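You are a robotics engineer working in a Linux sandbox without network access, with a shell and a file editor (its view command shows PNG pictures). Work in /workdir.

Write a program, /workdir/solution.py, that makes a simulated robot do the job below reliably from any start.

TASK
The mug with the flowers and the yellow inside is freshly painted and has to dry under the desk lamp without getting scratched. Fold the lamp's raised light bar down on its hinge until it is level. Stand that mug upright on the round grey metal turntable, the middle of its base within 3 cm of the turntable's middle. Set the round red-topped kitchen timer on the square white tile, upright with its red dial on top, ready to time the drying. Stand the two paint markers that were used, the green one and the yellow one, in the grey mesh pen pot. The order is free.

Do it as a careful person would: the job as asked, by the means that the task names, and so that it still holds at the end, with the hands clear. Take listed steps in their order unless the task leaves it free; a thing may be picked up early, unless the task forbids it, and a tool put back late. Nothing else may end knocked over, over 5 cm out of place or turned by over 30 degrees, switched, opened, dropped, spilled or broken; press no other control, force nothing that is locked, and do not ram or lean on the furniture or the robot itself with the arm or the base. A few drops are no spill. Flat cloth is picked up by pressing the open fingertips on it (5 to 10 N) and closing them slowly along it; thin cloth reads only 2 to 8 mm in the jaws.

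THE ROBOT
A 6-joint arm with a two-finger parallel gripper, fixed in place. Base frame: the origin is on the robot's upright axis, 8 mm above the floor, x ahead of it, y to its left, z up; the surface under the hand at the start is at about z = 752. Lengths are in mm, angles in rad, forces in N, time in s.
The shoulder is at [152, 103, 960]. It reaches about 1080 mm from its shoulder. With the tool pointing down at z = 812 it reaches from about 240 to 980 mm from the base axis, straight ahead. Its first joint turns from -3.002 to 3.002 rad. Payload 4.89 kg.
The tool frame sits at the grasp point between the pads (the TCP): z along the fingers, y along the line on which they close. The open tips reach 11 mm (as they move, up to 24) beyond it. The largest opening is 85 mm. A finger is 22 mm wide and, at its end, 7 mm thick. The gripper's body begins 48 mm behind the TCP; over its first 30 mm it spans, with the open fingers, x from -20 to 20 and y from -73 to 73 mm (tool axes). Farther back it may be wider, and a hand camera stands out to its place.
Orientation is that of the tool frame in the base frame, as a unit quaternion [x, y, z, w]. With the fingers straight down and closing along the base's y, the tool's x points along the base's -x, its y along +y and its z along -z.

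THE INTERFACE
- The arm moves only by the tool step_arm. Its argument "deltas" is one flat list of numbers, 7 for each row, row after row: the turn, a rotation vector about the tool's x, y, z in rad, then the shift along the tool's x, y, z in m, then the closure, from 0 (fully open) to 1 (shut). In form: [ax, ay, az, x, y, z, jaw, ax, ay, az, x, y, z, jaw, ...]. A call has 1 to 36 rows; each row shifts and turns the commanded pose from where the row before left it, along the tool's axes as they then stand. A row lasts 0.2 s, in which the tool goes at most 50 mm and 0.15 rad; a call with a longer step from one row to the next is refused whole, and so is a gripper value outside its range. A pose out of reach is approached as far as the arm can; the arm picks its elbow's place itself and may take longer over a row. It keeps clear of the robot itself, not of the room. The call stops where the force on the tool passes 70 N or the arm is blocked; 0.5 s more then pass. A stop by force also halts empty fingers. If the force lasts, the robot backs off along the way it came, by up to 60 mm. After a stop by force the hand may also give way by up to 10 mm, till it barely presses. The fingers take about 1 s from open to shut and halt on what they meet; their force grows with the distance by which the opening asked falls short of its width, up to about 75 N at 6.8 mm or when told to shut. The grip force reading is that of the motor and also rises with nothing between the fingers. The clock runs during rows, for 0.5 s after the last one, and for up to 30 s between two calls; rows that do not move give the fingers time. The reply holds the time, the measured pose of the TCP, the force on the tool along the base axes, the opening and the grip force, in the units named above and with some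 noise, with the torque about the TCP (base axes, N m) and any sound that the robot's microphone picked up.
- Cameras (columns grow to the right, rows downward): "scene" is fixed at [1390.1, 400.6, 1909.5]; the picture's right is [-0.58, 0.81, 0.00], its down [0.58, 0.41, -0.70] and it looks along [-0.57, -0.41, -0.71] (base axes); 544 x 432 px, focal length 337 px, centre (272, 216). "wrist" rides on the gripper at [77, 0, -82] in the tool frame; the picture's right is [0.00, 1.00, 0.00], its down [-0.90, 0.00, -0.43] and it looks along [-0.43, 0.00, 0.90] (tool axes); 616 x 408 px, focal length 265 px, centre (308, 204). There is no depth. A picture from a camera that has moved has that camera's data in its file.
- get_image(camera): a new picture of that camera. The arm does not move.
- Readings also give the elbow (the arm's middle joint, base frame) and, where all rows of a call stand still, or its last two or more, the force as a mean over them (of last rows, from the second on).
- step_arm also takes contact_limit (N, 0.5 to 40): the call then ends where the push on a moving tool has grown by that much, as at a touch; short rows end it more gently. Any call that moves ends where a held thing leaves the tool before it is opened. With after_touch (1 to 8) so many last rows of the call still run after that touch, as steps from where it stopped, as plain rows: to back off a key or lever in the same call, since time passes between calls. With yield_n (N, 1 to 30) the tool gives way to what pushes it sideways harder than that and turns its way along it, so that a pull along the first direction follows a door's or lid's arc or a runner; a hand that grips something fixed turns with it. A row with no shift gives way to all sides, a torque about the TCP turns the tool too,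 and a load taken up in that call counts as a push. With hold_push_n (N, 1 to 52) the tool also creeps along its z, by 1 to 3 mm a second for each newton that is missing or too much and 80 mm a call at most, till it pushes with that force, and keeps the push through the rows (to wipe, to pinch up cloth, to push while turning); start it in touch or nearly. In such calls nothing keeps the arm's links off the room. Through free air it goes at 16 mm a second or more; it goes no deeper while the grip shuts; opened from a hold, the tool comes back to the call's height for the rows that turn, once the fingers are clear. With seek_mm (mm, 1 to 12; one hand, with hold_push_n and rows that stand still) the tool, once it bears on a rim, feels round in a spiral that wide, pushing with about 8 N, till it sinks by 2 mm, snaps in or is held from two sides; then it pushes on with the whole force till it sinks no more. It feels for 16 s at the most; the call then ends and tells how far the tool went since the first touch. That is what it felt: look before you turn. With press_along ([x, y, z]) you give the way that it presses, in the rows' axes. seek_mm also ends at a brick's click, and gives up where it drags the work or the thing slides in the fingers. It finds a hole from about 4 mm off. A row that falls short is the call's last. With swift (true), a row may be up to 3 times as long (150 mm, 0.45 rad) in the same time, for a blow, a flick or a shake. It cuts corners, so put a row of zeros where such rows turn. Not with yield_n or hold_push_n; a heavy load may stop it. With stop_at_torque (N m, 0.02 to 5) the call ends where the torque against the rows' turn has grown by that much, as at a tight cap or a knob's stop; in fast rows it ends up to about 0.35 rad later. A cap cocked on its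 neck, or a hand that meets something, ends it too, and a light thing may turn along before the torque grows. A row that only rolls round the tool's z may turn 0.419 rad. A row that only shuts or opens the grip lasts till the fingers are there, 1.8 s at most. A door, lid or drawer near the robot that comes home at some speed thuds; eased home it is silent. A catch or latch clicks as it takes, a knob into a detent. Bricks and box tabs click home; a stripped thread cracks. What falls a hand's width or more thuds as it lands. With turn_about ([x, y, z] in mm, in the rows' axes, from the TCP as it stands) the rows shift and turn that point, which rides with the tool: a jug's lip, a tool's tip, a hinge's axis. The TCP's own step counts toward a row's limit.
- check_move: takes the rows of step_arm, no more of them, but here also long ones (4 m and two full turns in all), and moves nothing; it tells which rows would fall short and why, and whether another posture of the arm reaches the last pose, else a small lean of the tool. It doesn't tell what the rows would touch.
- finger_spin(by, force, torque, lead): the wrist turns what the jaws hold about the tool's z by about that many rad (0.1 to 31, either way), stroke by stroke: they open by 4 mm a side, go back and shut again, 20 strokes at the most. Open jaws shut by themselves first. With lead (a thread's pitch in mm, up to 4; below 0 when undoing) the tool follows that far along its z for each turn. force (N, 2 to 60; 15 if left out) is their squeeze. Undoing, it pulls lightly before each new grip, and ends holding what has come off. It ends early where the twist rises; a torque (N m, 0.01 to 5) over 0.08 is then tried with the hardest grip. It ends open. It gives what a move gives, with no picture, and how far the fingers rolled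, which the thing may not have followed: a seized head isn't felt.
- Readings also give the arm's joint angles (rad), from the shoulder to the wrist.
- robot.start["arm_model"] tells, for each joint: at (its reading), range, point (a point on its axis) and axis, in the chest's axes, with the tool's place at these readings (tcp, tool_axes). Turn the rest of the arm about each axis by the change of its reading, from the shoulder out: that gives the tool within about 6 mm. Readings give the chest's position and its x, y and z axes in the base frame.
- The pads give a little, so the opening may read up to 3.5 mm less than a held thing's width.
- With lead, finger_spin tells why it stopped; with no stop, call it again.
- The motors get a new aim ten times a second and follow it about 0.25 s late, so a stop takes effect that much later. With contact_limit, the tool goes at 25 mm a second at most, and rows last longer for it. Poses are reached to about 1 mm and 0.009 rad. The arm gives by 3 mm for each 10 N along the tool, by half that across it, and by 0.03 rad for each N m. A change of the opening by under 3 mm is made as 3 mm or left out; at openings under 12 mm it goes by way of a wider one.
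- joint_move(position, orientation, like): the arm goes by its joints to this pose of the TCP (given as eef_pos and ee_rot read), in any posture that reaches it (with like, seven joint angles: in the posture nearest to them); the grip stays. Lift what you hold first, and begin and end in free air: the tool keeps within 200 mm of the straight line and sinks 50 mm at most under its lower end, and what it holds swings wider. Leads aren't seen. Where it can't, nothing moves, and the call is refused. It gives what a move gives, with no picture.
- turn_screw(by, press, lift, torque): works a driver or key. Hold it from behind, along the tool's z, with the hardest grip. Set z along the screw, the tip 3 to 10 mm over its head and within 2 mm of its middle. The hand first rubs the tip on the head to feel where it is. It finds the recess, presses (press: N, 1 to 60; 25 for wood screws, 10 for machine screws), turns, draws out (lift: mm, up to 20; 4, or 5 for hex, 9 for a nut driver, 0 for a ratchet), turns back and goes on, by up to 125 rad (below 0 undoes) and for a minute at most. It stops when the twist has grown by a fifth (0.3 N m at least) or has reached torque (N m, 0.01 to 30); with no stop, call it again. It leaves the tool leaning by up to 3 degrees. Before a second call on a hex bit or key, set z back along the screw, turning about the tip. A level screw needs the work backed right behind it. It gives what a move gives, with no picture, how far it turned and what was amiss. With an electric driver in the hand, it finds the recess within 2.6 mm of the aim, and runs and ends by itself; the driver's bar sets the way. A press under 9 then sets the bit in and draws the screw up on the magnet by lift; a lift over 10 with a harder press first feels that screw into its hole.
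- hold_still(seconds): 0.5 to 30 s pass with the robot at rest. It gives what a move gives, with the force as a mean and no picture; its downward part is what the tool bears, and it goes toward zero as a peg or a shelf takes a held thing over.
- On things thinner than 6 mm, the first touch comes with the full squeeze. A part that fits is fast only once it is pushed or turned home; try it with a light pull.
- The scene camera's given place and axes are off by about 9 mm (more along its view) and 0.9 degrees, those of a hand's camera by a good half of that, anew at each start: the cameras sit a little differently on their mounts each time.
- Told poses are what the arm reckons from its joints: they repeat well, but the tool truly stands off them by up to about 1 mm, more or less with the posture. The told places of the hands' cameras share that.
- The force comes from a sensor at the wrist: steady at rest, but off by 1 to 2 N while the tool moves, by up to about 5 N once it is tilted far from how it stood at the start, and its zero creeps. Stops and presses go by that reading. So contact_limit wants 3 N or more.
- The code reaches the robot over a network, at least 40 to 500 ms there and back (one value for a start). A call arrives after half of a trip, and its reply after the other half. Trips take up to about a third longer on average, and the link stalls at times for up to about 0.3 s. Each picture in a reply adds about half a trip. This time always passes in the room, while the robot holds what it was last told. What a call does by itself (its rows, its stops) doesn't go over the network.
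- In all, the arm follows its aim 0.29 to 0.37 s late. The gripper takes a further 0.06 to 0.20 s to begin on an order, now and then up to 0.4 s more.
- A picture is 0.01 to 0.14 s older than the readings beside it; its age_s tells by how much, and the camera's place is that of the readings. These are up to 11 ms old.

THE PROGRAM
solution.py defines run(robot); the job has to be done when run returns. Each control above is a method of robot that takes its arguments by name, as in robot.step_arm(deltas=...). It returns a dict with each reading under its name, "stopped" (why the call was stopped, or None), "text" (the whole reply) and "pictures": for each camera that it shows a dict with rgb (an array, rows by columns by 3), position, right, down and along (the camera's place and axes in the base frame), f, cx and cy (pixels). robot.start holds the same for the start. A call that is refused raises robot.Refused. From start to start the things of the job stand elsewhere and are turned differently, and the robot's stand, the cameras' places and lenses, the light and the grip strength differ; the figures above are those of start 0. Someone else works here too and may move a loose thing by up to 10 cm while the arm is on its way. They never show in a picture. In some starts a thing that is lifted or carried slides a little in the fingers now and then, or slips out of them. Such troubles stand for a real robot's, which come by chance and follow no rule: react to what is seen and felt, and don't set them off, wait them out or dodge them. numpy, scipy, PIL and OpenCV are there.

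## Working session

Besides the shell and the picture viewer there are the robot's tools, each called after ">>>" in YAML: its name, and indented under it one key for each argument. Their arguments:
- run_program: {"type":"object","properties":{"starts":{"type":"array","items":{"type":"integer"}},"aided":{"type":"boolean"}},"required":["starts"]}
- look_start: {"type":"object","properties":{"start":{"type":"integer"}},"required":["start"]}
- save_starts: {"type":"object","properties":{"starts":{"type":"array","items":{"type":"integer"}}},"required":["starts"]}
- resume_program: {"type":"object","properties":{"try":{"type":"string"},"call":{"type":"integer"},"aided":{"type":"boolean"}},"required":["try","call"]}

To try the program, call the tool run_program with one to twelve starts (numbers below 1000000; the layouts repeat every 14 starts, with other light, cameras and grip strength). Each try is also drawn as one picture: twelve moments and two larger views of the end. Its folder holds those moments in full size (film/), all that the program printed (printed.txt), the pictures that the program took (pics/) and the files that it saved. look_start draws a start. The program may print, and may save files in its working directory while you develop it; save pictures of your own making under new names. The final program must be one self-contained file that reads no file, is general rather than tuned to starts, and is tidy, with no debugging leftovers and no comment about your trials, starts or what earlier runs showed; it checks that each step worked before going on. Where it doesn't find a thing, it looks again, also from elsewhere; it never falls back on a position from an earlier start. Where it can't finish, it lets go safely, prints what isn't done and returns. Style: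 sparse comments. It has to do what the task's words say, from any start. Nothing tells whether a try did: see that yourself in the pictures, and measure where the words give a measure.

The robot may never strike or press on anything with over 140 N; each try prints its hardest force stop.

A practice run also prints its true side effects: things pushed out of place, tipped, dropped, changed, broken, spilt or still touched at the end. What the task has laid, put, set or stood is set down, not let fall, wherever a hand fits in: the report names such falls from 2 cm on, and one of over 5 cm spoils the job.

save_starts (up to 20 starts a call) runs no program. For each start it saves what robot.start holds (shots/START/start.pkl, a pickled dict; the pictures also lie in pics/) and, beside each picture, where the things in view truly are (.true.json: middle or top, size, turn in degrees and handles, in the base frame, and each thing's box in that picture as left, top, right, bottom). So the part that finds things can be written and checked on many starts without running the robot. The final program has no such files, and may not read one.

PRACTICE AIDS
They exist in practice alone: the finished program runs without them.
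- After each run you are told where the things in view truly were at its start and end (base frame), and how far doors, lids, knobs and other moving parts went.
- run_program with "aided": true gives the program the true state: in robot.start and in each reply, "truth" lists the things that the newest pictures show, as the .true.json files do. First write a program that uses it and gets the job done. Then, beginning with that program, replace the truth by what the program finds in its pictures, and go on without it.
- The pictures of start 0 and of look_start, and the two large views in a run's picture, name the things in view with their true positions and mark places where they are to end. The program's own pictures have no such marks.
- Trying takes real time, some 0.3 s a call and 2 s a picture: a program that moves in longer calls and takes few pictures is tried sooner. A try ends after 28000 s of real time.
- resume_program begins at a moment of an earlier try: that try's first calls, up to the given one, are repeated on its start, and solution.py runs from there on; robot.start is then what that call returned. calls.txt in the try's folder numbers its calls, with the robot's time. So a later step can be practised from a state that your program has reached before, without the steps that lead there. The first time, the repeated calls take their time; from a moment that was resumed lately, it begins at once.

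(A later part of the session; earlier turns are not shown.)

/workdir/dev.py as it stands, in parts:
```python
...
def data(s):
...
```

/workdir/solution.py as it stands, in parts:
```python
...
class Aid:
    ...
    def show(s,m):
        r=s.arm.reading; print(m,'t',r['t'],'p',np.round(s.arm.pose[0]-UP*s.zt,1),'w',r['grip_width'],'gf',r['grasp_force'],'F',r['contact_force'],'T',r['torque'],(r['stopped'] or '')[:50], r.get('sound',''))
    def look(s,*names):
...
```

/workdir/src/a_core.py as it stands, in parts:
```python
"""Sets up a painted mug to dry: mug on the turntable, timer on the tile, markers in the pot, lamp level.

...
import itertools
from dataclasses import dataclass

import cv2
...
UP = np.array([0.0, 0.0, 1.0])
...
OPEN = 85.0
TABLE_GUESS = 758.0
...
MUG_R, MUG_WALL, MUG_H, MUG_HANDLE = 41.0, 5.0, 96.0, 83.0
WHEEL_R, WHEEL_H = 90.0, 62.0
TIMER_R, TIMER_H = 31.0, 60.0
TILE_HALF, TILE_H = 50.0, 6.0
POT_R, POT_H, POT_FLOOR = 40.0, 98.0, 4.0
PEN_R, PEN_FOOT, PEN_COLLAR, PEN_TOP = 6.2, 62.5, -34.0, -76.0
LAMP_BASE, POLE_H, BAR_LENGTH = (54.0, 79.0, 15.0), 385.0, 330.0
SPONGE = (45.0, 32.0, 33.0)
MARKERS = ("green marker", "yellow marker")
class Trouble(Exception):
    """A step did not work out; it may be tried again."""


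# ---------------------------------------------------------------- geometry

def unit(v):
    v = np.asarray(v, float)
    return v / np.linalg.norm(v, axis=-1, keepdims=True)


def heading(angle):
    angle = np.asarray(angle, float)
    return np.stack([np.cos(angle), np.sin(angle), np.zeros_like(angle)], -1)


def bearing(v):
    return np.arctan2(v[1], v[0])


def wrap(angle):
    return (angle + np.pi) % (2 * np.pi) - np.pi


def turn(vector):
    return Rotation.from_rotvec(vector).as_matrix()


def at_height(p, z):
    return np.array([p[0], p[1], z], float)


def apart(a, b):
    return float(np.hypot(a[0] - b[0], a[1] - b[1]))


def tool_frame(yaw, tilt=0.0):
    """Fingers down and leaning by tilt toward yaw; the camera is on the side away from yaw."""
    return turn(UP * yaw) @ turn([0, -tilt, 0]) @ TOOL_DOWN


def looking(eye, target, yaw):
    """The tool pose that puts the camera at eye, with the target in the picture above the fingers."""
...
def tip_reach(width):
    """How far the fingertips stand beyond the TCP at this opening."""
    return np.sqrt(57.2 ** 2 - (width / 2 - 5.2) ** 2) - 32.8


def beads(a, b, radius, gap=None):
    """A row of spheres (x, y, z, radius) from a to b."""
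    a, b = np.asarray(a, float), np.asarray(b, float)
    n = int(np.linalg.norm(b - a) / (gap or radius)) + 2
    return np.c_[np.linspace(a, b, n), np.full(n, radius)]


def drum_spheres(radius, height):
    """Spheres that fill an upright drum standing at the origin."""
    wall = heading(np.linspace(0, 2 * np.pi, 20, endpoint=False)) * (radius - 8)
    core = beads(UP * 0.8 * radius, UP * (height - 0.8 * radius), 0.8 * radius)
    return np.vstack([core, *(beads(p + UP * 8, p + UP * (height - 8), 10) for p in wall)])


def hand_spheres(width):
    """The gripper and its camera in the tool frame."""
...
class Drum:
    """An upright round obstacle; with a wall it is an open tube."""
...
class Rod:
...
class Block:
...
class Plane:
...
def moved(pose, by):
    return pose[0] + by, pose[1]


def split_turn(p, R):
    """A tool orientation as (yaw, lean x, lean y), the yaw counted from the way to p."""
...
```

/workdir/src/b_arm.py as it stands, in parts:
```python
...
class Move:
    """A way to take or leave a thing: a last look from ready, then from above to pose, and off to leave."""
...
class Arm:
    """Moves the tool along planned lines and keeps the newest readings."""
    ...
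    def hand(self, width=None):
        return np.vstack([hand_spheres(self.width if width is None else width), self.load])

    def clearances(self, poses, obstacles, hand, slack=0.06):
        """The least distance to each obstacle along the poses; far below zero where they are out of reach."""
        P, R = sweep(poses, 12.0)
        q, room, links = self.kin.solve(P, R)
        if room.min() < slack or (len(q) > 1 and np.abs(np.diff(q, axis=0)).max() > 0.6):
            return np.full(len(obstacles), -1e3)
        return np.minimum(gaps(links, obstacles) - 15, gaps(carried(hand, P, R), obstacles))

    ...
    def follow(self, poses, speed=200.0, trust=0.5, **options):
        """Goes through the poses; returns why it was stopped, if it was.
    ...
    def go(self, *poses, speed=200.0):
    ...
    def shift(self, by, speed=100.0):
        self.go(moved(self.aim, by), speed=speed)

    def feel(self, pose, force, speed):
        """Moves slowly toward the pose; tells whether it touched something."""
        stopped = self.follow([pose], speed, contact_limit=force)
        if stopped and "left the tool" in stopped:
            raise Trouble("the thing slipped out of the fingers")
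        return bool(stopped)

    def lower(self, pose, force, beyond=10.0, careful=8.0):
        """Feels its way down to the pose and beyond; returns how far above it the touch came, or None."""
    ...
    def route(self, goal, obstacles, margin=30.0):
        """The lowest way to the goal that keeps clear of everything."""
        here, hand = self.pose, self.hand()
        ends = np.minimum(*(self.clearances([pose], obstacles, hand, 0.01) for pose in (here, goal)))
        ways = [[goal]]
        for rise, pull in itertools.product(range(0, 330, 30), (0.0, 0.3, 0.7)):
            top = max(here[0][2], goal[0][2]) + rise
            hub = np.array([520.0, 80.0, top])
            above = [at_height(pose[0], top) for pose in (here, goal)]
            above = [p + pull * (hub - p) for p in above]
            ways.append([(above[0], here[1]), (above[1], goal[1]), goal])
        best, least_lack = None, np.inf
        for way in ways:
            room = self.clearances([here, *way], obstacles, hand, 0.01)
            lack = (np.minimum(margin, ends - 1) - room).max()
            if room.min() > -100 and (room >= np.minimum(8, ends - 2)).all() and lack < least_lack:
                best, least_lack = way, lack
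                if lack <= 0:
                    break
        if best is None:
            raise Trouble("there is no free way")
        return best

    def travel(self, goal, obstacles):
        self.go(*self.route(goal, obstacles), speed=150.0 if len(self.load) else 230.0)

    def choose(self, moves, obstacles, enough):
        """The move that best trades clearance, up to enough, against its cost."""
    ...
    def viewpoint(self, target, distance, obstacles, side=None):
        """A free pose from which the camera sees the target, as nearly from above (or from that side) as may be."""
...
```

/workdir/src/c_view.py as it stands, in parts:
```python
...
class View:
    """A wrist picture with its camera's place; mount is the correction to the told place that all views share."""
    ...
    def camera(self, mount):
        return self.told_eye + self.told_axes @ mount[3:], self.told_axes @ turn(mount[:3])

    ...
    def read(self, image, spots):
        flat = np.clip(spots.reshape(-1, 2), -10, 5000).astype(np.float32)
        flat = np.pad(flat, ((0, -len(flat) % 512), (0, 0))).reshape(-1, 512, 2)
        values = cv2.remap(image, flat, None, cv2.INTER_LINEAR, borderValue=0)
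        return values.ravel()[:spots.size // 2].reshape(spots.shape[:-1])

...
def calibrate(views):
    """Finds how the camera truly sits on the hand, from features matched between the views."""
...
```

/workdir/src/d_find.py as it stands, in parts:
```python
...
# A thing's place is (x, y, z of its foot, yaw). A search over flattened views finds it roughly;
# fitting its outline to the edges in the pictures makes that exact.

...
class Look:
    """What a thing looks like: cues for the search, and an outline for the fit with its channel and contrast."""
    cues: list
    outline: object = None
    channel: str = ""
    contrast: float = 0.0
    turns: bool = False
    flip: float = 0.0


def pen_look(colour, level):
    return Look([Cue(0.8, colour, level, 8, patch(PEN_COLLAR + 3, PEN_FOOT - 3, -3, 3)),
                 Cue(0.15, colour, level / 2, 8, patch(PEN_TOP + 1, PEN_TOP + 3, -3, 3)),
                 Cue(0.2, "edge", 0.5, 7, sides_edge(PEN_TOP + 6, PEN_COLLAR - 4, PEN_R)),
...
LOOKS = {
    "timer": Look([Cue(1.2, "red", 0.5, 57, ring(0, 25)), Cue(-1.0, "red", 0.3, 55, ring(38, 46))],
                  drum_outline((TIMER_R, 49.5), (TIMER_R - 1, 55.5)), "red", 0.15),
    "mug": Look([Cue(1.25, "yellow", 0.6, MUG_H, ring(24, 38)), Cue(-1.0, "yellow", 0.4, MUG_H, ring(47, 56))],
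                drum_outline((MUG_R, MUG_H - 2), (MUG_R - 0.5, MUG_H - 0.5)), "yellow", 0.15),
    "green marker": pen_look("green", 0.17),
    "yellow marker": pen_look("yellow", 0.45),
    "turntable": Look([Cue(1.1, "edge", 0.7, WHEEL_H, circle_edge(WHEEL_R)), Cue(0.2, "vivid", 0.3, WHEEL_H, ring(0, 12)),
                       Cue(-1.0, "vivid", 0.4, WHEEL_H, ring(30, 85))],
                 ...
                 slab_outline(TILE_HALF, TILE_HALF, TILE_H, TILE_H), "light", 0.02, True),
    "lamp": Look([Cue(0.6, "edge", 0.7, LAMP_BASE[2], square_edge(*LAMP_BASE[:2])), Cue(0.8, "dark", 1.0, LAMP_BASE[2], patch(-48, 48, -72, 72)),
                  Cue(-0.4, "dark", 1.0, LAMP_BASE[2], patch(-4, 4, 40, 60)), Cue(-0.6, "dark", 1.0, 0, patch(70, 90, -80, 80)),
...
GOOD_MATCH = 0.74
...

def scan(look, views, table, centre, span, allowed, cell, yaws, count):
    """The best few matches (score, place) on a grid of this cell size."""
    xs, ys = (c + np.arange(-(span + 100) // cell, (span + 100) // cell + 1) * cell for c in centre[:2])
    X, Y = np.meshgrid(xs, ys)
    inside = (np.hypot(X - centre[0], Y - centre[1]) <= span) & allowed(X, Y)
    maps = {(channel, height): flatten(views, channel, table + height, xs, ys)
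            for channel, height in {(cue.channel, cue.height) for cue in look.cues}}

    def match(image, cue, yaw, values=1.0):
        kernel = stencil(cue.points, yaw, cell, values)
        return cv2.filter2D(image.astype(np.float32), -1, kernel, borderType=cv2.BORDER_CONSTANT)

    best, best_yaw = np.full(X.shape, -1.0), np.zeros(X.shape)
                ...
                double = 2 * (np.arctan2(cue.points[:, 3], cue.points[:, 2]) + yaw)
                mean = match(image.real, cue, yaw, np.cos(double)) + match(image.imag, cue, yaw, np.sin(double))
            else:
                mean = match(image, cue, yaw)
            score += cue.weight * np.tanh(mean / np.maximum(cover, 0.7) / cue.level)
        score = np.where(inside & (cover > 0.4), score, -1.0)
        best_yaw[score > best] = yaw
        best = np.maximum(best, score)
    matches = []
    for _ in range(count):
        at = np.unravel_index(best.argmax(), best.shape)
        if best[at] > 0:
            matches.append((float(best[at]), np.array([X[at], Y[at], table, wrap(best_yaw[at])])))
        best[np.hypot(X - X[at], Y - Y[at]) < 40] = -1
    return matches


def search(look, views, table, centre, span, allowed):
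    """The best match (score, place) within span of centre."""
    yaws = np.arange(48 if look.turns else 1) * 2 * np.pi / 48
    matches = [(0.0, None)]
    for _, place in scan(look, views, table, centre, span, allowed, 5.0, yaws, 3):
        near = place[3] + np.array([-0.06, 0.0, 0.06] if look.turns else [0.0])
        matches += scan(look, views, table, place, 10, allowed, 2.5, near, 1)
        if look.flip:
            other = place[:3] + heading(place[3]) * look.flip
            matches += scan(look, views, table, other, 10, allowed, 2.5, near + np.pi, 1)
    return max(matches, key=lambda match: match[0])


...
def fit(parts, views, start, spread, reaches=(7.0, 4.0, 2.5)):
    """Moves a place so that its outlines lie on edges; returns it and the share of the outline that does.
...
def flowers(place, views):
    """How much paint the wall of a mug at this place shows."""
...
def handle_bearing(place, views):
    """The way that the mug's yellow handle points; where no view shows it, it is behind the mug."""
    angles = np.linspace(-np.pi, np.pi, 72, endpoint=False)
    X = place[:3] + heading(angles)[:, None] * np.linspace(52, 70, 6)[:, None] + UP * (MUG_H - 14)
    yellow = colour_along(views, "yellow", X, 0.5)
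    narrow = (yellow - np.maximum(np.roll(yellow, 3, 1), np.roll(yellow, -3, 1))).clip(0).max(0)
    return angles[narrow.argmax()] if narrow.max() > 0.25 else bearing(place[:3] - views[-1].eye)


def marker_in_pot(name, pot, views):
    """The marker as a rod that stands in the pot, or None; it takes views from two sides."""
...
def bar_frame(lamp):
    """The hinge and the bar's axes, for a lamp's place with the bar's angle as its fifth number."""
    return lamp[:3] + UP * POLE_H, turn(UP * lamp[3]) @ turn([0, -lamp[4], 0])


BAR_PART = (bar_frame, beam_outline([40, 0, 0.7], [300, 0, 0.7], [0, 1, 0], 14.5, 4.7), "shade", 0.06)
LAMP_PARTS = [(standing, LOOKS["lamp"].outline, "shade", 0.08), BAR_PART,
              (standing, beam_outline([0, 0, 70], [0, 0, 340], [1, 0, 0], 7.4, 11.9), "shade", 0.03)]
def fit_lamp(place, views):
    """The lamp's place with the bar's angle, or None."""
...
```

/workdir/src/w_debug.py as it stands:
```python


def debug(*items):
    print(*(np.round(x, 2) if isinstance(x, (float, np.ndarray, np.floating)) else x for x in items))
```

```bash
cd /workdir; python3 - <<'E'
s=open('src/d_find.py').read()
s=s.replace('''    """The best match (score, place) within span of centre."""''','''    """The best few matches (score, place) within span of centre."""''')
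s=s.replace("    matches = [(0.0, None)]\n","    matches = []\n")
s=s.replace("    return max(matches, key=lambda match: match[0])\n","    return matches\n")
s=s.replace("def scan(look, views, table, centre, span, allowed, cell, yaws, count):","def scan(look, views, table, centre, span, cell, yaws, count):")
s=s.replace("<= span) & allowed(X, Y)","<= span) & (np.hypot(X, Y) < 1200) & (X > 180)")
s=s.replace("def search(look, views, table, centre, span, allowed):","def search(look, views, table, centre, span):")
s=s.replace(", allowed, ",", ")
open('src/d_find.py','w').write(s)
E
cat > src/e_desk.py <<'E'


# ---------------------------------------------------------------- the desk

# A sweep over the space in front of the robot: the camera's place above the desk, its aim on the desk, its yaw.
SURVEY = [((400, -60, 560), (640, -230), -0.6), ((430, -140, 450), (520, -120), -1.5), ((580, -40, 450), (740, -120), 0.2),
          ((430, 120, 480), (560, 40), 1.2), ((640, 160, 480), (820, 160), -0.9), ((700, 360, 440), (860, 400), 1.7),
          ((640, 330, 500), (840, 330), 0.4)]
WHOLE_DESK = (700.0, 50.0), 750.0


class Desk:
    """Where the things are, kept up to date from the wrist camera."""

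    def __init__(self, robot, arm):
        self.robot, self.arm = robot, arm
        self.mount, self.calibrated = np.zeros(6), False
        self.table = TABLE_GUESS
        self.places, self.potted = {}, {}
        self.bar = None
        self.first = self.view(robot.start)

    def view(self, reply):
        return View(reply["pictures"]["wrist"], self.mount, self.arm.pose, self.arm.hand())

    def snap(self):
        return self.view(self.robot.get_image(camera="wrist"))

    def shapes(self, name):
        place = self.places[name]
        foot, ahead = place[:3], heading(place[3])
        if name in MARKERS:
            return [Rod(foot + UP * PEN_R + ahead * PEN_TOP, foot + UP * PEN_R + ahead * PEN_FOOT, PEN_R)]
        if name == "mug":
            grip = foot + ahead * (MUG_HANDLE - 10) + UP * (MUG_H - 16)
            return [Drum(foot + UP * MUG_H, MUG_R, MUG_WALL), Rod(grip - ahead * 25, grip, 11), Rod(grip, grip - UP * 60, 11)]
        if name == "lamp":
            hinge = foot + UP * POLE_H
            angles = np.linspace(0, 1.3, 10) if self.bar is None else [self.bar]
            return [Block(foot, place[3], np.add(LAMP_BASE, 2)), Block(foot, place[3], (12, 65, 28)), Rod(foot, hinge, 18),
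                    *(Rod(hinge, hinge + BAR_LENGTH * (ahead * np.cos(a) + UP * np.sin(a)), 22) for a in angles)]
        return [{"timer": Drum(foot + UP * TIMER_H, TIMER_R), "turntable": Drum(foot + UP * WHEEL_H, WHEEL_R),
                 "pot": Drum(foot + UP * POT_H, POT_R, 3.0), "sponge": Block(foot, place[3], SPONGE),
                 "tile": Block(foot, place[3], (TILE_HALF, TILE_HALF, TILE_H))}[name]]

    def obstacles(self, *but):
        things = [shape for name in self.places if name not in but for shape in self.shapes(name)]
        return [Plane(UP * (self.table - 30 * ("table" in but)), UP), *things, *self.potted.values()]

    def ground(self, name, place):
        """The height of what a thing at this place stands on."""
        if name in ("mug", "timer", *MARKERS):
            for support, height in (("turntable", WHEEL_H), ("tile", TILE_H)):
                if support in self.places and self.shapes(support)[0].distance(at_height(place, self.table)) < 0:
                    return self.table + height
        return self.table

    def locate(self, name, views, centre, span, doubt=0.3):
        """The thing's place within span of centre, or None; doubt is how far its height may be off."""
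        look, wheel = LOOKS[name], self.places.get("turntable")
        matches = search(look, views, self.table, centre, span)
        if wheel is not None and self.ground(name, wheel) > self.table and apart(wheel, centre) < span + WHEEL_R:
            matches += search(look, views, self.table + WHEEL_H, wheel, WHEEL_R)
        matches = [(score, place) for score, place in matches if abs(self.ground(name, place) - place[2]) < 10]
        self.score = max([m[0] for m in matches], default=0)  # DEBUG
        matches = [(score + (2 * flowers(place, views) if name == "mug" else 0), place)
                   for score, place in matches if score > GOOD_MATCH]
        for _, place in sorted(matches, key=lambda match: -match[0]):
            place[2] = self.ground(name, place)
            place, share = fit(look.parts, views, place, (10, 10, doubt, 0.1))
            self.share = share  # DEBUG
            if share > 0.45:
                if name == "mug":
                    place[3] = handle_bearing(place, views)
                return place
        return None

    def still_there(self, name, view):
        """Whether the part of the thing's outline that is in view lies where it was noted."""
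        place, share = fit(LOOKS[name].parts, [view], self.places[name], (3, 3, 0.3, 0.03), (5.0, 2.5))
        debug("  still_there", name, share, apart(place, self.places[name]))
        return share > 0.6 and apart(place, self.places[name]) < 5

    def survey(self, offset=(0, 0, 0)):
        """Looks over the whole desk for everything that has no place yet."""
        views = [] if self.calibrated else [self.first]
        for eye, aim, yaw in SURVEY:
            pose = looking(np.add(eye, offset) + UP * self.table, at_height(aim, self.table), yaw)
            with suppress(Trouble):
                if self.arm.clearances([pose], self.obstacles(), self.arm.hand()).min() > 30:
                    self.arm.travel(pose, self.obstacles())
                    views.append(self.snap())
        self.calibrated = self.calibrated or calibrate(views)
        if not self.places:
            for names in (("timer", "mug"), ("timer", "mug", "turntable", *MARKERS)):
                found = [self.locate(name, views, *WHOLE_DESK, doubt=15) for name in names]
                heights = [place[2] for place in found if place is not None and abs(place[2] - self.table) < 35]
                self.table = float(np.median(heights or [self.table]))
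                debug("table", self.table, np.array(heights), self.calibrated)
        for name in LOOKS:
            if name not in self.places and name not in self.potted:
                place = self.locate(name, views, *WHOLE_DESK)
                debug("survey", name, place, self.score)
                if place is not None:
                    self.places[name] = place

    def look_at(self, name, distance, side=None):
        target = self.places[name][:3] + UP * LOOKS[name].cues[0].height
        self.arm.travel(self.arm.viewpoint(target, distance, self.obstacles(), side), self.obstacles())
        return self.snap()

    def review(self, view, wanted, span=140.0):
        """Notes what this picture shows to have moved; tells whether it shows the wanted thing."""
        shown = False
        for name in [name for name in LOOKS if name in self.places]:
            old = self.places[name]
            distance = np.linalg.norm(view.eye - old[:3])
            if name != wanted and distance > 480:
                continue
            new = self.locate(name, [view], old, span)
            if name == wanted:
                debug("  review", name, None if new is None else new - old, self.score, self.share)
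                shown = new is not None or self.still_there(name, view)
            if new is not None and (name == wanted or apart(new, old) > 3 + 0.02 * distance):
                if name != wanted: debug("  MOVED", name, new - old, self.score, self.share)
                self.places[name] = new
        return shown

    def find(self, name):
        """Looks for the thing from close by, then from farther off and other sides, then over the whole desk."""
        close = {"lamp": 400, "turntable": 290}.get(name, 240)
        for offset in ((0, 0, 0), (-50, 60, -60), None):
            for distance, side, span in ((close, None, 140), (430, None, 300), (340, 0.6, 250), (340, -0.6, 250)):
                with suppress(NoWay):
                    if name in self.places:
                        view = self.look_at(name, distance, side)
                        if self.review(view, name, span):
                            return view
            if offset is not None:
                self.places.pop(name, None)
                self.survey(offset)
        raise Missing(f"the {name} is not to be seen")

    def find_potted(self):
        """Looks into the pot from two sides and notes which markers stand in it."""
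        self.find("pot")
        views = [self.look_at("pot", 230, side) for side in (1.2, -1.2)]
        rods = {name: marker_in_pot(name, self.places["pot"], views) for name in MARKERS}
        self.potted = {name: rod for name, rod in rods.items() if rod is not None}
        for name in self.potted:
            self.places.pop(name, None)

    def find_lamp(self):
        """Measures the hinge and the bar's angle from above the lamp's base and from two places beside the bar."""
        views = [self.find("lamp")]
        place = self.places["lamp"]
        hinge, ahead, across = place[:3] + UP * POLE_H, heading(place[3]), lamp_axis(place)
        for along, out, up in ((30, 350, 130), (220, 360, 290), (120, 300, 200), (-40, 400, 260)):
            eye, target = hinge + ahead * along - across * out + UP * up, hinge + ahead * 90 + UP * 60
            pose = looking(eye, target, bearing(target - eye))
            with suppress(NoWay):
                if self.arm.clearances([pose], self.obstacles(), self.arm.hand()).min() > 30:
                    self.arm.travel(pose, self.obstacles())
                    views.append(self.snap())
            lamp = fit_lamp(place, views) if len(views) > 2 else None
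            if lamp is not None:
                debug("lamp", lamp[:3], np.degrees(lamp[3:]))
                self.places["lamp"], self.bar = lamp[:4], lamp[4]
                return lamp
        raise Trouble("the lamp's bar is not to be seen")


def lamp_axis(place):
    """The hinge's axis, pointing away from the robot."""
    axis = heading(place[3] + np.pi / 2)
    return axis * np.sign(axis[:2] @ place[:2])
E
cat > src/f_job.py <<'E'


# ---------------------------------------------------------------- the job

HOLDS = {"timer": (55.0, 58.0, 66.0), "mug": (0.0, 2.0, 16.0), **dict.fromkeys(MARKERS, (0.0, 8.5, 16.0))}  # asked, least, most
CARRY_HEIGHT = 120.0


def corner(width):
    """The fingertip's corner on the camera's side, in the tool frame; it is the lowest when the tool leans."""
    return np.array([11.0, 0.0, tip_reach(width)])


def from_above(cost, width, pose, height):
    return Move(cost, width, moved(pose, UP * height), moved(pose, UP * height), pose, moved(pose, UP * CARRY_HEIGHT))


def timer_grasps(place):
    for swing in np.arange(-1.8, 1.81, 0.15):
        pose = place[:3] + UP * (12 + tip_reach(2 * TIMER_R)), tool_frame(bearing(place) + swing)
        yield from_above(3 * abs(swing), OPEN, pose, 75)


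def mug_grasps(place):
    """A pinch on the bare band under the rim, away from the handle and above the paint."""
    for swing, tilt, side in itertools.product(np.arange(-0.9, 0.71, 0.2), (0.55, 0.7, 0.85), (1, -1)):
        yaw = bearing(place) + swing
        R, out = tool_frame(yaw, tilt), yaw + side * np.pi / 2
        pinch = place[:3] + heading(out) * (MUG_R - MUG_WALL / 2) + UP * (MUG_H - 18)
        pinch += heading(yaw) * (10 * np.sin(tilt) - 11 * np.cos(tilt))
        cost = 2 * abs(swing + 0.1) + 20 * (tilt - 0.55) + 10 * max(0, 1.1 - abs(wrap(out - place[3]))) + (side < 0)
        yield from_above(cost, 36.0, (pinch - R @ corner(MUG_WALL), R), 70)


def marker_grasps(place):
    """The tool leans toward the end that is to go down, by choice the barrel's."""
    for end, along, tilt, width in itertools.product((1, -1), (-20, -6, -48, -60), (0.62, 0.72, 0.5), (34.0, 26.0)):
        yaw = place[3] + (end < 0) * np.pi
        R = tool_frame(yaw, tilt)
        x = along if end > 0 else PEN_TOP + PEN_FOOT - along
        cost = 12 * (end < 0) + 0.06 * abs(along + 20) + 8 * abs(tilt - 0.62) + 0.3 * (34 - width)
        yield from_above(cost, width, (place[:3] + heading(place[3]) * x - R @ corner(width), R), 70)


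def stand_moves(grasp, foot, spot, width, peek):
    """Ways to stand a thing, taken with this grasp at foot, on the spot; peek shifts the last look along the tool's x."""
    ahead = wrap(bearing(spot) - bearing(-grasp[1][:, 0]))
    for swing in np.arange(-1.8, 1.81, 0.15):
        Q = turn(UP * (ahead + swing))
        pose = spot + Q @ (grasp[0] - foot), Q @ grasp[1]
        ready = moved(pose, UP * 55 + peek * heading(bearing(pose[1][:, 0])))
        yield Move(3 * abs(swing), width, ready, moved(pose, UP * 35), pose, moved(pose, UP * 75))


def pot_moves(end, down, pot):
    """Ways to stand a held marker in the pot, leaning toward the rim; its low end and axis are in the tool frame."""
    tilt = np.arccos(down[2]) - 0.15
    for yaw, aside in itertools.product(bearing(pot) + np.arange(-12, 12) * np.pi / 12, (0, 12, -12)):
        R = tool_frame(yaw, -tilt)
        spot = pot[:3] + UP * POT_FLOOR - heading(yaw) * (10 - abs(aside) / 4) + heading(yaw + np.pi / 2) * aside
        pose = spot - R @ end, R
        above = moved(pose, UP * (POT_H + 25))
        cost = 0.1 * abs(aside) + abs(abs(wrap(yaw - bearing(pot))) - 0.8)
        yield Move(cost, 24.0, moved(above, heading(yaw) * 75 + UP * 15), above, pose, moved(pose, -R[:, 2] * 85))


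class Job:
    def __init__(self, robot):
        self.arm = Arm(robot)
        self.desk = Desk(robot, self.arm)
        self.held = None
        self.origin = None

    def holds(self, name):
        return HOLDS[name][1] < self.arm.width < HOLDS[name][2]

    def check_hold(self):
        if not self.holds(self.held):
            raise Trouble(f"the {self.held} is not in the fingers")

    def approach(self, name, moves, but, enough):
        """Goes to where the best move begins, until a last picture from there shows that nothing has moved."""
        arm, desk = self.arm, self.desk
        desk.find(name)
        for _ in range(6):
            before = dict(desk.places)
            move = arm.choose(moves(before[name]), desk.obstacles(*but), enough)
            debug("  move", name, move.cost, move.width, move.pose[0], np.degrees(split_turn(*move.pose)),
                  arm.clearances([move.ready, move.above, move.pose], desk.obstacles(*but), arm.hand(move.width)).min())
            if not self.held:
                arm.grip(move.width)
            arm.travel(move.ready, desk.obstacles())
            if not desk.review(desk.snap(), name):
                desk.find(name)
            elif all(same_place(other, before[other], desk.places[other]) for other in before):
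                desk.places[name] = before[name]
                return move
        raise Trouble(f"the {name} does not stay where it is")

    def pick(self, name, grasps, body):
        """Takes the thing and lifts it; body are its spheres in its own frame. Returns the grasp and where it stood."""
        arm, desk = self.arm, self.desk
        move = self.approach(name, grasps, ("table",) if name == "mug" else ("table", name), 12 if name != "timer" else 25)
        place = desk.places[name]
        if name in MARKERS:
            touch = arm.lower(move.pose, 4.0, beyond=9.0)
            debug("  touch", touch)
            if touch is None or touch > 6:
                raise Trouble(f"the fingertips did not come down beside the {name}")
            place = place + [0, 0, touch, 0]
            arm.shift(UP * 2.2)
        elif arm.lower(move.pose, 4.0, beyond=0.0) is not None:
            raise Trouble(f"the fingers met something on the way to the {name}")
        arm.grip(HOLDS[name][0])
        debug("  gripped", name, arm.width, arm.reading["grasp_force"], arm.reading["t"])
        p, R = grasp = arm.pose
        self.held, self.origin = name, (grasp, place, move.width)
        del desk.places[name]
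        self.check_hold()
        arm.load = np.c_[(body[:, :3] @ turn(UP * place[3]).T + place[:3] - p) @ R, body[:, 3]]
        arm.shift(UP * min(CARRY_HEIGHT, desk.table + CARRY_HEIGHT - place[2]), speed=70.0)
        self.check_hold()
        return grasp, place

    def put(self, support, moves, enough, force):
        """Sets the held thing down by touch, lets go and draws the hand off; returns the pose of the release."""
        arm = self.arm
        for _ in range(3):
            move = self.approach(support, moves, ("table",) if support == "pot" else ("table", support), enough)
            arm.go(move.above, speed=100.0)
            self.check_hold()
            touch = arm.lower(move.pose, force, beyond=14.0, careful=18.0)
            debug("  put touch", touch, arm.width, arm.reading["contact_force"])
            self.check_hold()
            if touch is not None and touch < 25:
                release = arm.pose
                self.let_go(move.width)
                arm.go(moved(move.leave, UP * touch), speed=70.0)
                return release
            arm.go(move.above, speed=70.0)
        raise Trouble(f"the {self.held} did not come to stand on the {support}")

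    def let_go(self, width):
        self.arm.grip(width)
        self.held, self.arm.load = None, np.zeros((0, 4))

    def recover(self):
        """After a failed step: puts back what is still held, opens the hand and lifts it clear."""
        arm, desk, name = self.arm, self.desk, self.held
        if name:
            grasp, place, width = self.origin
            with suppress(Trouble):
                self.check_hold()
                if apart(arm.pose[0], grasp[0]) > 10:
                    arm.travel(moved(grasp, UP * CARRY_HEIGHT), desk.obstacles())
                arm.lower(grasp, 4.0, careful=18.0)
            with suppress(Trouble):
                self.check_hold()
                arm.lower((at_height(arm.pose[0], desk.table), arm.aim[1]), 4.0)
            self.let_go(width)
            desk.places[name] = place + [*(arm.pose[0] - grasp[0])[:2], 0, 0]
        arm.shift(UP * np.clip(desk.table + 190 - arm.pose[0][2], 0, 100), speed=70.0)

    def stand(self, name, grasps, body, support, height, width, peek):
        grasp, place = self.pick(name, grasps, body)
        release = self.put(support, lambda spot: stand_moves(grasp, place[:3], spot[:3] + UP * height, width, peek), 25, 4.5)
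        Q = release[1] @ grasp[1].T
        self.desk.places[name] = np.r_[release[0] + Q @ (place[:3] - grasp[0]), place[3] + bearing(Q[:, 0])]

    def stands_on(self, name, support, tolerance):
        """Whether pictures show the thing upright within this distance of the support's middle."""
        desk = self.desk
        if name not in desk.places or support not in desk.places or apart(desk.places[name], desk.places[support]) > 100:
            return False
        if not desk.review(desk.find(name), support):
            desk.find(support)
        debug("stands_on", name, apart(desk.places[name], desk.places[support]))
        return apart(desk.places[name], desk.places[support]) < tolerance

    def set_timer(self):
        self.stand("timer", timer_grasps, drum_spheres(TIMER_R, TIMER_H), "tile", TILE_H, OPEN, -50)

    def set_mug(self):
        body = np.vstack([drum_spheres(MUG_R, MUG_H), beads([62, 0, 35], [62, 0, 68], 22)])
        self.stand("mug", mug_grasps, body, "turntable", WHEEL_H, 30.0, 40)

    def pot_marker(self, name):
        body = beads([PEN_TOP + PEN_R, 0, PEN_R], [PEN_FOOT - PEN_R, 0, PEN_R], PEN_R)
        (p, R), place = self.pick(name, marker_grasps, body)
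        along = heading(place[3])
        way = np.sign(along @ R[:, 2])
        end = place[:3] + UP * PEN_R + along * (PEN_FOOT if way > 0 else PEN_TOP)
        end, down = (end - p) @ R, way * along @ R
        p, R = self.put("pot", lambda pot: pot_moves(end, down, pot), 8, 3.5)
        self.desk.potted[name] = Rod(p + R @ end, p + R @ (end - down * (PEN_FOOT - PEN_TOP)), 2 * PEN_R)

    def in_pot(self, *names):
        if any(name in self.desk.potted or name not in self.desk.places for name in names):
            self.desk.find_potted()
        return all(name in self.desk.potted for name in names)

    def fold_lamp(self):
        """Clamps the bar and leads it round its hinge, so that the light lamp is neither pushed nor tipped."""
        arm, desk = self.arm, self.desk
        lamp = np.r_[desk.places["lamp"], desk.bar]
        across = lamp_axis(lamp)

        def clamp(angle):
            hinge, axes = bar_frame(np.r_[lamp[:4], angle])
            return hinge + axes[:, 0] * 180 - across * 8, np.c_[-axes[:, 0], np.cross(axes[:, 0], across), across]

        arc = [clamp(angle) for angle in np.linspace(lamp[4], 0.05, 2 + int(abs(lamp[4]) / 0.035))]
        if arm.clearances(arc, desk.obstacles("lamp"), hand_spheres(40), 0.03).min() < 10:
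            raise Trouble("the lamp's bar is out of reach")
        arm.grip(45)
        arm.travel(moved(arc[0], -across * 90), desk.obstacles())
        seen, share = fit([BAR_PART], [desk.snap()], lamp, (3, 3, 0.3, 0.01, 0.01), (6.0, 3.0))
        debug("  bar", share, seen - lamp)
        if share < 0.5 or apart(seen, lamp) > 5:
            raise Trouble("the lamp's bar is not where it was")
        try:
            if arm.feel(arc[0], 3.0, 25.0):
                raise Trouble("the fingers met the lamp's bar")
            arm.grip(0)
            debug("  clamp", arm.width, arm.reading["contact_force"])
            if not 7 < arm.width < 16:
                raise Trouble("the fingers missed the lamp's bar")
            stopped = arm.follow(arc[1:], 40.0, trust=0.0)
            debug("  arc", arm.width, arm.reading["contact_force"])
            if stopped:
                raise Trouble(f"the bar did not follow ({stopped})")
            stopped = arm.follow([clamp(-0.01)], 10.0, trust=0.0, contact_limit=6.0)
            debug("  end", stopped, arm.reading["contact_force"])
        finally:
            arm.grip(45)
            arm.shift(-across * 90, speed=80.0)

    def lamp_level(self):
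        return abs(self.desk.find_lamp()[4]) < np.radians(2.5)

    def achieve(self, done, act):
        """Acts until the pictures show the step done; tells whether they do."""
        for attempts_left in range(5, -1, -1):
            try:
                if done():
                    return True
                if attempts_left:
                    act()
            except Trouble as trouble:
                print(f"Trouble: {trouble}.")
                with suppress(Trouble):
                    self.recover()
                if isinstance(trouble, Missing):
                    break
        return False

    def run(self):
        steps = {
            "the timer on the tile": (lambda: self.stands_on("timer", "tile", 15), self.set_timer),
            "the mug on the turntable": (lambda: self.stands_on("mug", "turntable", 22), self.set_mug),
            **{f"the {name} in the pen pot": (partial(self.in_pot, name), partial(self.pot_marker, name)) for name in MARKERS},
            "the lamp's bar level": (self.lamp_level, self.fold_lamp),
        }
        self.desk.survey()
        with suppress(Trouble):
            self.desk.find_lamp()
        for _ in range(2):  # the second round checks that everything still holds
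            undone = [goal for goal, step in steps.items() if not self.achieve(*step)]
        with suppress(Trouble):
            self.arm.grip(OPEN)
            self.arm.travel(self.desk.first.pose, self.desk.obstacles())
        print(f"Not done: {', '.join(undone)}." if undone else "Done.")


def run(robot):
    Job(robot).run()
E
python3 - <<'E'
s=open('/workdir/src/a_core.py').read()
s=s.replace("from dataclasses import dataclass\n","from contextlib import suppress\nfrom dataclasses import dataclass\nfrom functools import partial\n")
s=s.replace('''    """A step did not work out; it may be tried again."""
''','''    """A step did not work out; it may be tried again."""


class NoWay(Trouble):
    """The hand cannot get there."""


class Missing(Trouble):
    """A thing was looked for everywhere in vain."""
''')
open('/workdir/src/a_core.py','w').write(s)
s=open('/workdir/src/b_arm.py').read()
s=s.replace('raise Trouble("there is no','raise NoWay("there is no')
open('/workdir/src/b_arm.py','w').write(s)
s=open('/workdir/src/d_find.py').read()
s=s.replace('''    flip: float = 0.0
''','''    flip: float = 0.0

    @property
    def parts(self):
        return [(standing, self.outline, self.channel, self.contrast)]
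''').replace('''    outline: object = None
    channel: str = ""
    contrast: float = 0.0
''','''    outline: object
    channel: str
    contrast: float
''')
# supports first
a=s.index('    "timer": Look('); b=s.index('    "turntable": Look('); c=s.index('    "lamp": Look(')
s=s[:a]+s[b:c]+s[a:b]+s[c:]
s=s.replace('LAMP_PARTS = [(standing, LOOKS["lamp"].outline, "shade", 0.08), BAR_PART,','LAMP_PARTS = [*LOOKS["lamp"].parts, BAR_PART,')
open('/workdir/src/d_find.py','w').write(s)
E
cat > build.sh <<'E'
cd /workdir; cat src/[a-w]_*.py > solution.py; python3 -c "import solution"; python3 -m pyflakes solution.py 2>/dev/null
E
bash build.sh; wc solution.py
```

```text
 1361  8119 64911 solution.py
```

>>> run_program:
  starts: [0]

```text
start 0: the program crashed; ended at 77 s after 25 calls; force stops 0; side effects: none; picture: runs/014_start0/film.png
truly, at the start (base frame, mm): light bar of the lamp middle [792.0, -369.0, 1280.0], turned to 60.0 degrees (shut 0.0, open 60.0); daisy mug middle [924.0, 400.0, 800.0], turned -135.0 degrees; middle of the banding wheel top [904.0, 141.0, 814.0], turned -135.0 degrees; kitchen timer middle [660.0, -301.0, 769.0], turned -103.0 degrees; test tile middle [743.0, 37.0, 755.0], turned 32.0 degrees; new green paint marker middle [542.0, 82.0, 758.0], turned -135.0 degrees; pen pot middle [464.0, -149.0, 801.0], turned 88.0 degrees; yellow paint marker middle [627.0, 166.0, 758.0], turned -135.0 degrees
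truly, at the end (base frame, mm): light bar of the lamp middle [792.0, -369.0, 1280.0], turned to 60.0 degrees (shut 0.0, open 60.0); daisy mug middle [924.0, 400.0, 800.0], turned -135.0 degrees; middle of the banding wheel top [904.0, 141.0, 814.0], turned -135.0 degrees; kitchen timer middle [660.0, -301.0, 769.0], turned -103.0 degrees; test tile middle [743.0, 37.0, 755.0], turned 32.0 degrees; new green paint marker middle [542.0, 82.0, 758.0], turned -135.0 degrees; pen pot middle [464.0, -149.0, 801.0], turned 88.0 degrees; yellow paint marker middle [627.0, 166.0, 758.0], turned -135.0 degrees; dial middle [660.0, -301.0, 800.0], turned to 0.0 degrees (shut 0.0, open 355.0); lamp switch middle [696.0, -389.0, 772.0], turned to 10.0 degrees (shut -10.0, open 10.0); bar lamp middle [733.0, -427.0, 951.0], turned -135.0 degrees; cap of the sky blue marker middle [817.0, -256.0, 758.0], turned 16.0 degrees; sponge middle [640.0, -133.0, 768.0]; sky blue paint marker middle [802.0, -204.0, 758.0], turned 16.0 degrees; dark blue paint marker middle [903.0, -313.0, 758.0], turned 146.0 degrees; cap of the red marker middle [863.0, -142.0, 758.0], turned -31.0 degrees
truly, parts that move: light bar of the lamp turns from 0 (shut) to 60 (open) degrees: 60 at the start, 60 to 60 on the way, 60 at the end; dial turns from 0 (shut) to 355 (open) degrees: 0 at the start, 0 to 0 on the way, 0 at the end; wheel head turns from 0 (shut) to 360 (open) degrees: -0 at the start, -0 to -0 on the way, -0 at the end; lamp switch turns from -10 (shut) to 10 (open) degrees: 10 at the start, 10 to 10 on the way, 10 at the end
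table 753.1 [751.22 754.98] True
table 752.06 [751.18 755.09 751.05 752.22 752.06] True
survey turntable [ 9.0382e+02  1.4082e+02  7.5181e+02 -6.0000e-02] 1.02
survey pot [ 464.1  -148.47  749.98    0.  ] 1.11
survey tile [7.4250e+02 3.7430e+01 7.5176e+02 5.6000e-01] 1.09
survey timer [ 6.6003e+02 -3.0104e+02  7.5192e+02  2.0000e-01] 1.06
survey mug [908.46 385.28 752.21   1.4 ] 1.0
survey green marker [541.51  82.26 752.1   -0.79] 1.12
survey yellow marker [627.26 166.24 752.06  -0.8 ] 1.05
survey lamp [ 732.36 -426.2   752.      0.77] 1.05
survey sponge [ 639.68 -131.97  750.73    1.04] 1.0
  review lamp [ 0.17 -0.1   0.14  0.  ] 0.91 0.92
lamp [ 733.25 -427.04  751.47] [44.51 59.92]
  review timer [ 0.3   0.73  0.13 -0.06] 0.97 1.0
  move timer 0.0 85.0 [ 660.32 -300.31  782.3 ] [-24.46   0.     0.  ] 33.9
  review timer [-0.1  -0.78 -0.01 -0.32] 1.08 0.94
Traceback (most recent call last):
  File "solution.py", line 1357, in run
    Job(robot).run()
    ~~~~~~~~~~~~~~^^
  File "solution.py", line 1349, in run
    undone = [goal for goal, step in steps.items() if not self.achieve(*step)]
                                                          ~~~~~~~~~~~~^^^^^^^
  File "solution.py", line 1329, in achieve
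    act()
    ~~~^^
  File "solution.py", line 1262, in set_timer
    self.stand("timer", timer_grasps, drum_spheres(TIMER_R, TIMER_H), "tile", TILE_H, OPEN, -50)
    ~~~~~~~~~~^^^^^^^^^^^^^^^^^^^^^^^^^^^^^^^^^^^^^^^^^^^^^^^^^^^^^^^^^^^^^^^^^^^^^^^^^^^^^^^^^^
  File "solution.py", line 1246, in stand
    grasp, place = self.pick(name, grasps, body)
                   ~~~~~~~~~^^^^^^^^^^^^^^^^^^^^
  File "solution.py", line 1184, in pick
    move = self.approach(name, grasps, ("table",) if name == "mug" else ("table", name), 12 if name != "timer" else 25)
  File "solution.py", line 1176, in approach
    elif all(same_place(other, before[other], desk.places[other]) for other in before):
         ~~~^^^^^^^^^^^^^^^^^^^^^^^^^^^^^^^^^^^^^^^^^^^^^^^^^^^^^^^^^^^^^^^^^^^^^^^^^^
  File "solution.py", line 1176, in <genexpr>
    elif all(same_place(other, before[other], desk.places[other]) for other in before):
             ^^^^^^^^^^
NameError: name 'same_place' is not defined
```

```bash
cd /workdir; wc -l src/[a-w]_*; python3 - <<'E'
s=open('/workdir/src/f_job.py').read()
s=s.replace('''def corner(width):''','''def same_place(name, a, b):
    return apart(a, b) < 5 and (name not in MARKERS or abs(wrap(a[3] - b[3])) < 0.08)


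def corner(width):''')
open('/workdir/src/f_job.py','w').write(s)
s=open('/workdir/src/e_desk.py').read()
s=s.replace("(10, 10, doubt, 0.1))","(10, 10, doubt, 0.1 if look.turns else 1e-4))").replace("doubt=0.3","doubt=0.03")
s=s.replace("(3, 3, 0.3, 0.03)","(3, 3, 0.03, 1e-4)")
open('/workdir/src/e_desk.py','w').write(s)
s=open('/workdir/src/d_find.py').read()
s=s.replace(".clip(0).max(0)",".clip(0).sum(0)")
open('/workdir/src/d_find.py','w').write(s)
s=open('/workdir/src/w_debug.py').read()
s=s.replace("def debug","np.set_printoptions(suppress=True, linewidth=200)\n\n\ndef debug")
open('/workdir/src/w_debug.py','w').write(s)
E
cat > t3.py <<'E'
from dev import *
K={'timer':'timer','mug':'mug','green marker':'green','yellow marker':'yellow','turntable':'wheel','pot':'pot','tile':'tile','lamp':'lamp'}
CL={'mug':8,'turntable':9,'tile':10,'yellow marker':11,'green marker':12,'pot':13,'timer':14,'lamp':3}
names=sys.argv[1].split(',') if len(sys.argv)>1 else K
R={n:[] for n in names}
for s in range(1,15):
    V,t=data(s)
    for n in names:
        k=K[n]; L=LOOKS[n]; p=t[k]+[2,-2,0,0]; sy=0.1 if L.turns else 1e-4
        q,sh=fit(L.parts,V[:8],p,(10,10,10,sy))
        q3,sh3=fit(L.parts,[V[CL[n]]],p,(10,10,0.03,sy))
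        e=lambda q: np.r_[(q-t[k])[:3]@turn(UP*t[k][3]),np.degrees(wrap(q[3]-t[k][3]))*L.turns]
        R[n].append(np.r_[sh,e(q),sh3,e(q3)[[0,1,3]]])
np.set_printoptions(precision=2,suppress=True,linewidth=200)
for n in names:
    A=np.array(R[n]); print(n); print(' min',A.min(0)); print(' med',np.median(A,0)); print(' max',A.max(0))
E
OMP_NUM_THREADS=1 python3 t3.py timer,mug,turntable,pot; bash build.sh
```

```text
  267 src/a_core.py
  168 src/b_arm.py
  121 src/c_view.py
  349 src/d_find.py
  176 src/e_desk.py
  276 src/f_job.py
    4 src/w_debug.py
 1361 total
timer
 min [ 0.98 -1.86 -2.99 -9.57  0.    0.96 -1.21 -1.11 -0.  ]
 med [ 1.   -0.16 -0.33 -0.46  0.    1.   -0.15  0.17  0.  ]
 max [ 1.    2.04  1.13  0.6   0.    1.    0.81  1.74 -0.  ]
mug
 min [  0.81  -1.23  -3.3  -15.45  -0.     0.94  -1.36  -2.36   0.  ]
 med [ 0.92  0.76 -0.36 -1.62  0.    0.96 -0.14 -0.22  0.  ]
 max [ 0.97  9.96  0.37  1.9  -0.    1.    0.64  0.54  0.  ]
turntable
 min [ 0.77 -1.13 -2.39 -2.15  0.    0.9  -0.79 -1.05  0.  ]
 med [ 0.86  0.25 -0.49 -0.82  0.    0.95  0.29  0.19  0.  ]
 max [0.92 1.57 0.99 0.33 0.   1.   0.94 1.08 0.  ]
pot
 min [ 0.82 -1.71 -2.11 -2.94 -0.    0.54 -2.52 -1.32 -0.  ]
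 med [ 0.91  0.01  0.11 -1.5   0.    0.75  0.64 -0.41  0.  ]
 max [ 0.98  1.88  0.85  5.02 -0.    0.81  2.52  0.62 -0.  ]
```

>>> run_program:
  starts: [0]

```text
start 0: the program ran to its end; ended at 1294 s after 549 calls; force stops 0; side effects: none; picture: runs/015_start0/film.png
truly, at the start (base frame, mm): light bar of the lamp middle [792.0, -369.0, 1280.0], turned to 60.0 degrees (shut 0.0, open 60.0); daisy mug middle [924.0, 400.0, 800.0], turned -135.0 degrees; middle of the banding wheel top [904.0, 141.0, 814.0], turned -135.0 degrees; kitchen timer middle [660.0, -301.0, 769.0], turned -103.0 degrees; test tile middle [743.0, 37.0, 755.0], turned 32.0 degrees; new green paint marker middle [542.0, 82.0, 758.0], turned -135.0 degrees; pen pot middle [464.0, -149.0, 801.0], turned 88.0 degrees; yellow paint marker middle [627.0, 166.0, 758.0], turned -135.0 degrees
truly, at the end (base frame, mm): light bar of the lamp middle [792.0, -369.0, 1280.0], turned to 60.0 degrees (shut 0.0, open 60.0); daisy mug middle [921.0, 157.0, 862.0], turned -140.0 degrees; kitchen timer middle [744.0, 37.0, 775.0], turned -76.0 degrees; test tile middle [743.0, 37.0, 755.0], turned 32.0 degrees; new green paint marker middle [537.0, 71.0, 758.0], turned 43.0 degrees; pen pot middle [464.0, -149.0, 801.0], turned 88.0 degrees; yellow paint marker middle [525.0, -92.0, 758.0], turned 67.0 degrees
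truly, parts that move: light bar of the lamp turns from 0 (shut) to 60 (open) degrees: 60 at the start, 60 to 60 on the way, 60 at the end; dial turns from 0 (shut) to 355 (open) degrees: 0 at the start, 0 to 0 on the way, 0 at the end; wheel head turns from 0 (shut) to 360 (open) degrees: -0 at the start, -0 to 1.2 on the way, 1.2 at the end; lamp switch turns from -10 (shut) to 10 (open) degrees: 10 at the start, 10 to 10 on the way, 10 at the end
 ] [-46.46  -0.   -35.52] 31.18
  review yellow marker [ 0.21 -0.62 -0.   -0.01] 1.08 0.95
  MOVED sponge [15.62 31.23 -0.    0.01] 0.74 0.71
  move yellow marker 0.0 34.0 [594.3  204.97 776.8 ] [-46.75   0.   -35.52] 31.18
  review yellow marker [-0.05 -0.25 -0.    0.  ] 1.08 0.95
  touch 0.4
  gripped yellow marker 12.7 74.7 1048.3
  review pot [ 3.15 -0.87 -0.    0.  ] 1.14 0.71
Trouble: there is no room for the hand.
  review yellow marker [ 7.19  7.17 -0.4   0.  ] 1.11 1.0
  move yellow marker 0.0 34.0 [601.28 212.32 776.8 ] [-46.7    0.   -35.52] 31.18
  review yellow marker [ 0.17 -0.48 -0.   -0.  ] 1.08 1.0
  touch 0.3
  gripped yellow marker 12.7 74.8 1095.8
Trouble: the arm was stopped (stopped in row 15: the held thing left the tool; the commanded pose is now the measured one).
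  review yellow marker [-4.72 63.81 -0.3   0.42] 1.08 1.0
  MOVED sponge [-16.77 -33.91   0.    -0.02] 0.77 0.84
  move yellow marker 3.2 34.0 [463.39 -65.95 776.22] [-22.79   0.   -41.25] 9.95
Trouble: the arm fell short of its aim.
  review yellow marker [ 0.05  0.17 -0.    0.  ] 1.12 1.0
  move yellow marker 3.2 34.0 [463.4  -65.87 776.22] [-22.7    0.   -41.25] 9.97
Trouble: the arm fell short of its aim.
  review yellow marker [-0.06 -0.03 -0.   -0.  ] 1.13 1.0
  move yellow marker 3.2 34.0 [463.35 -65.88 776.22] [-22.72   0.   -41.25] 9.99
Trouble: the arm fell short of its aim.
  review lamp [-0.36  0.54  0.08 -0.  ] 0.91 0.94
lamp [ 733.21 -427.14  751.51] [44.62 59.84]
  bar 0.86 [-7.79  9.02  0.    0.    0.  ]
Trouble: the lamp's bar is not where it was.
  review lamp [-0.7   0.71  0.04 -0.  ] 0.89 0.9
lamp [ 732.95 -426.98  751.47] [44.5  59.86]
  bar 0.93 [-8.21  9.44  0.    0.    0.  ]
Trouble: the lamp's bar is not where it was.
  review lamp [-0.45  0.48  0.08 -0.  ] 0.91 0.94
lamp [ 733.19 -427.03  751.41] [44.43 59.82]
  bar 0.93 [-7.65  8.86  0.    0.    0.  ]
Trouble: the lamp's bar is not where it was.
  review lamp [-0.72  0.66  0.14 -0.  ] 0.94 0.94
lamp [ 732.84 -426.91  751.54] [44.52 59.85]
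  bar 0.86 [-8.53  9.95  0.    0.    0.  ]
Trouble: the lamp's bar is not where it was.
  review lamp [ 0.06  0.46  0.01 -0.  ] 0.92 0.92
lamp [ 733.23 -427.03  751.5 ] [44.5  59.85]
  bar 0.86 [-8.09  9.44  0.    0.    0.  ]
Trouble: the lamp's bar is not where it was.
  review lamp [-0.7   0.76  0.05  0.  ] 0.92 0.92
lamp [ 733.13 -426.92  751.5 ] [44.55 59.88]
Not done: the green marker in the pen pot, the yellow marker in the pen pot, the lamp's bar level.
```

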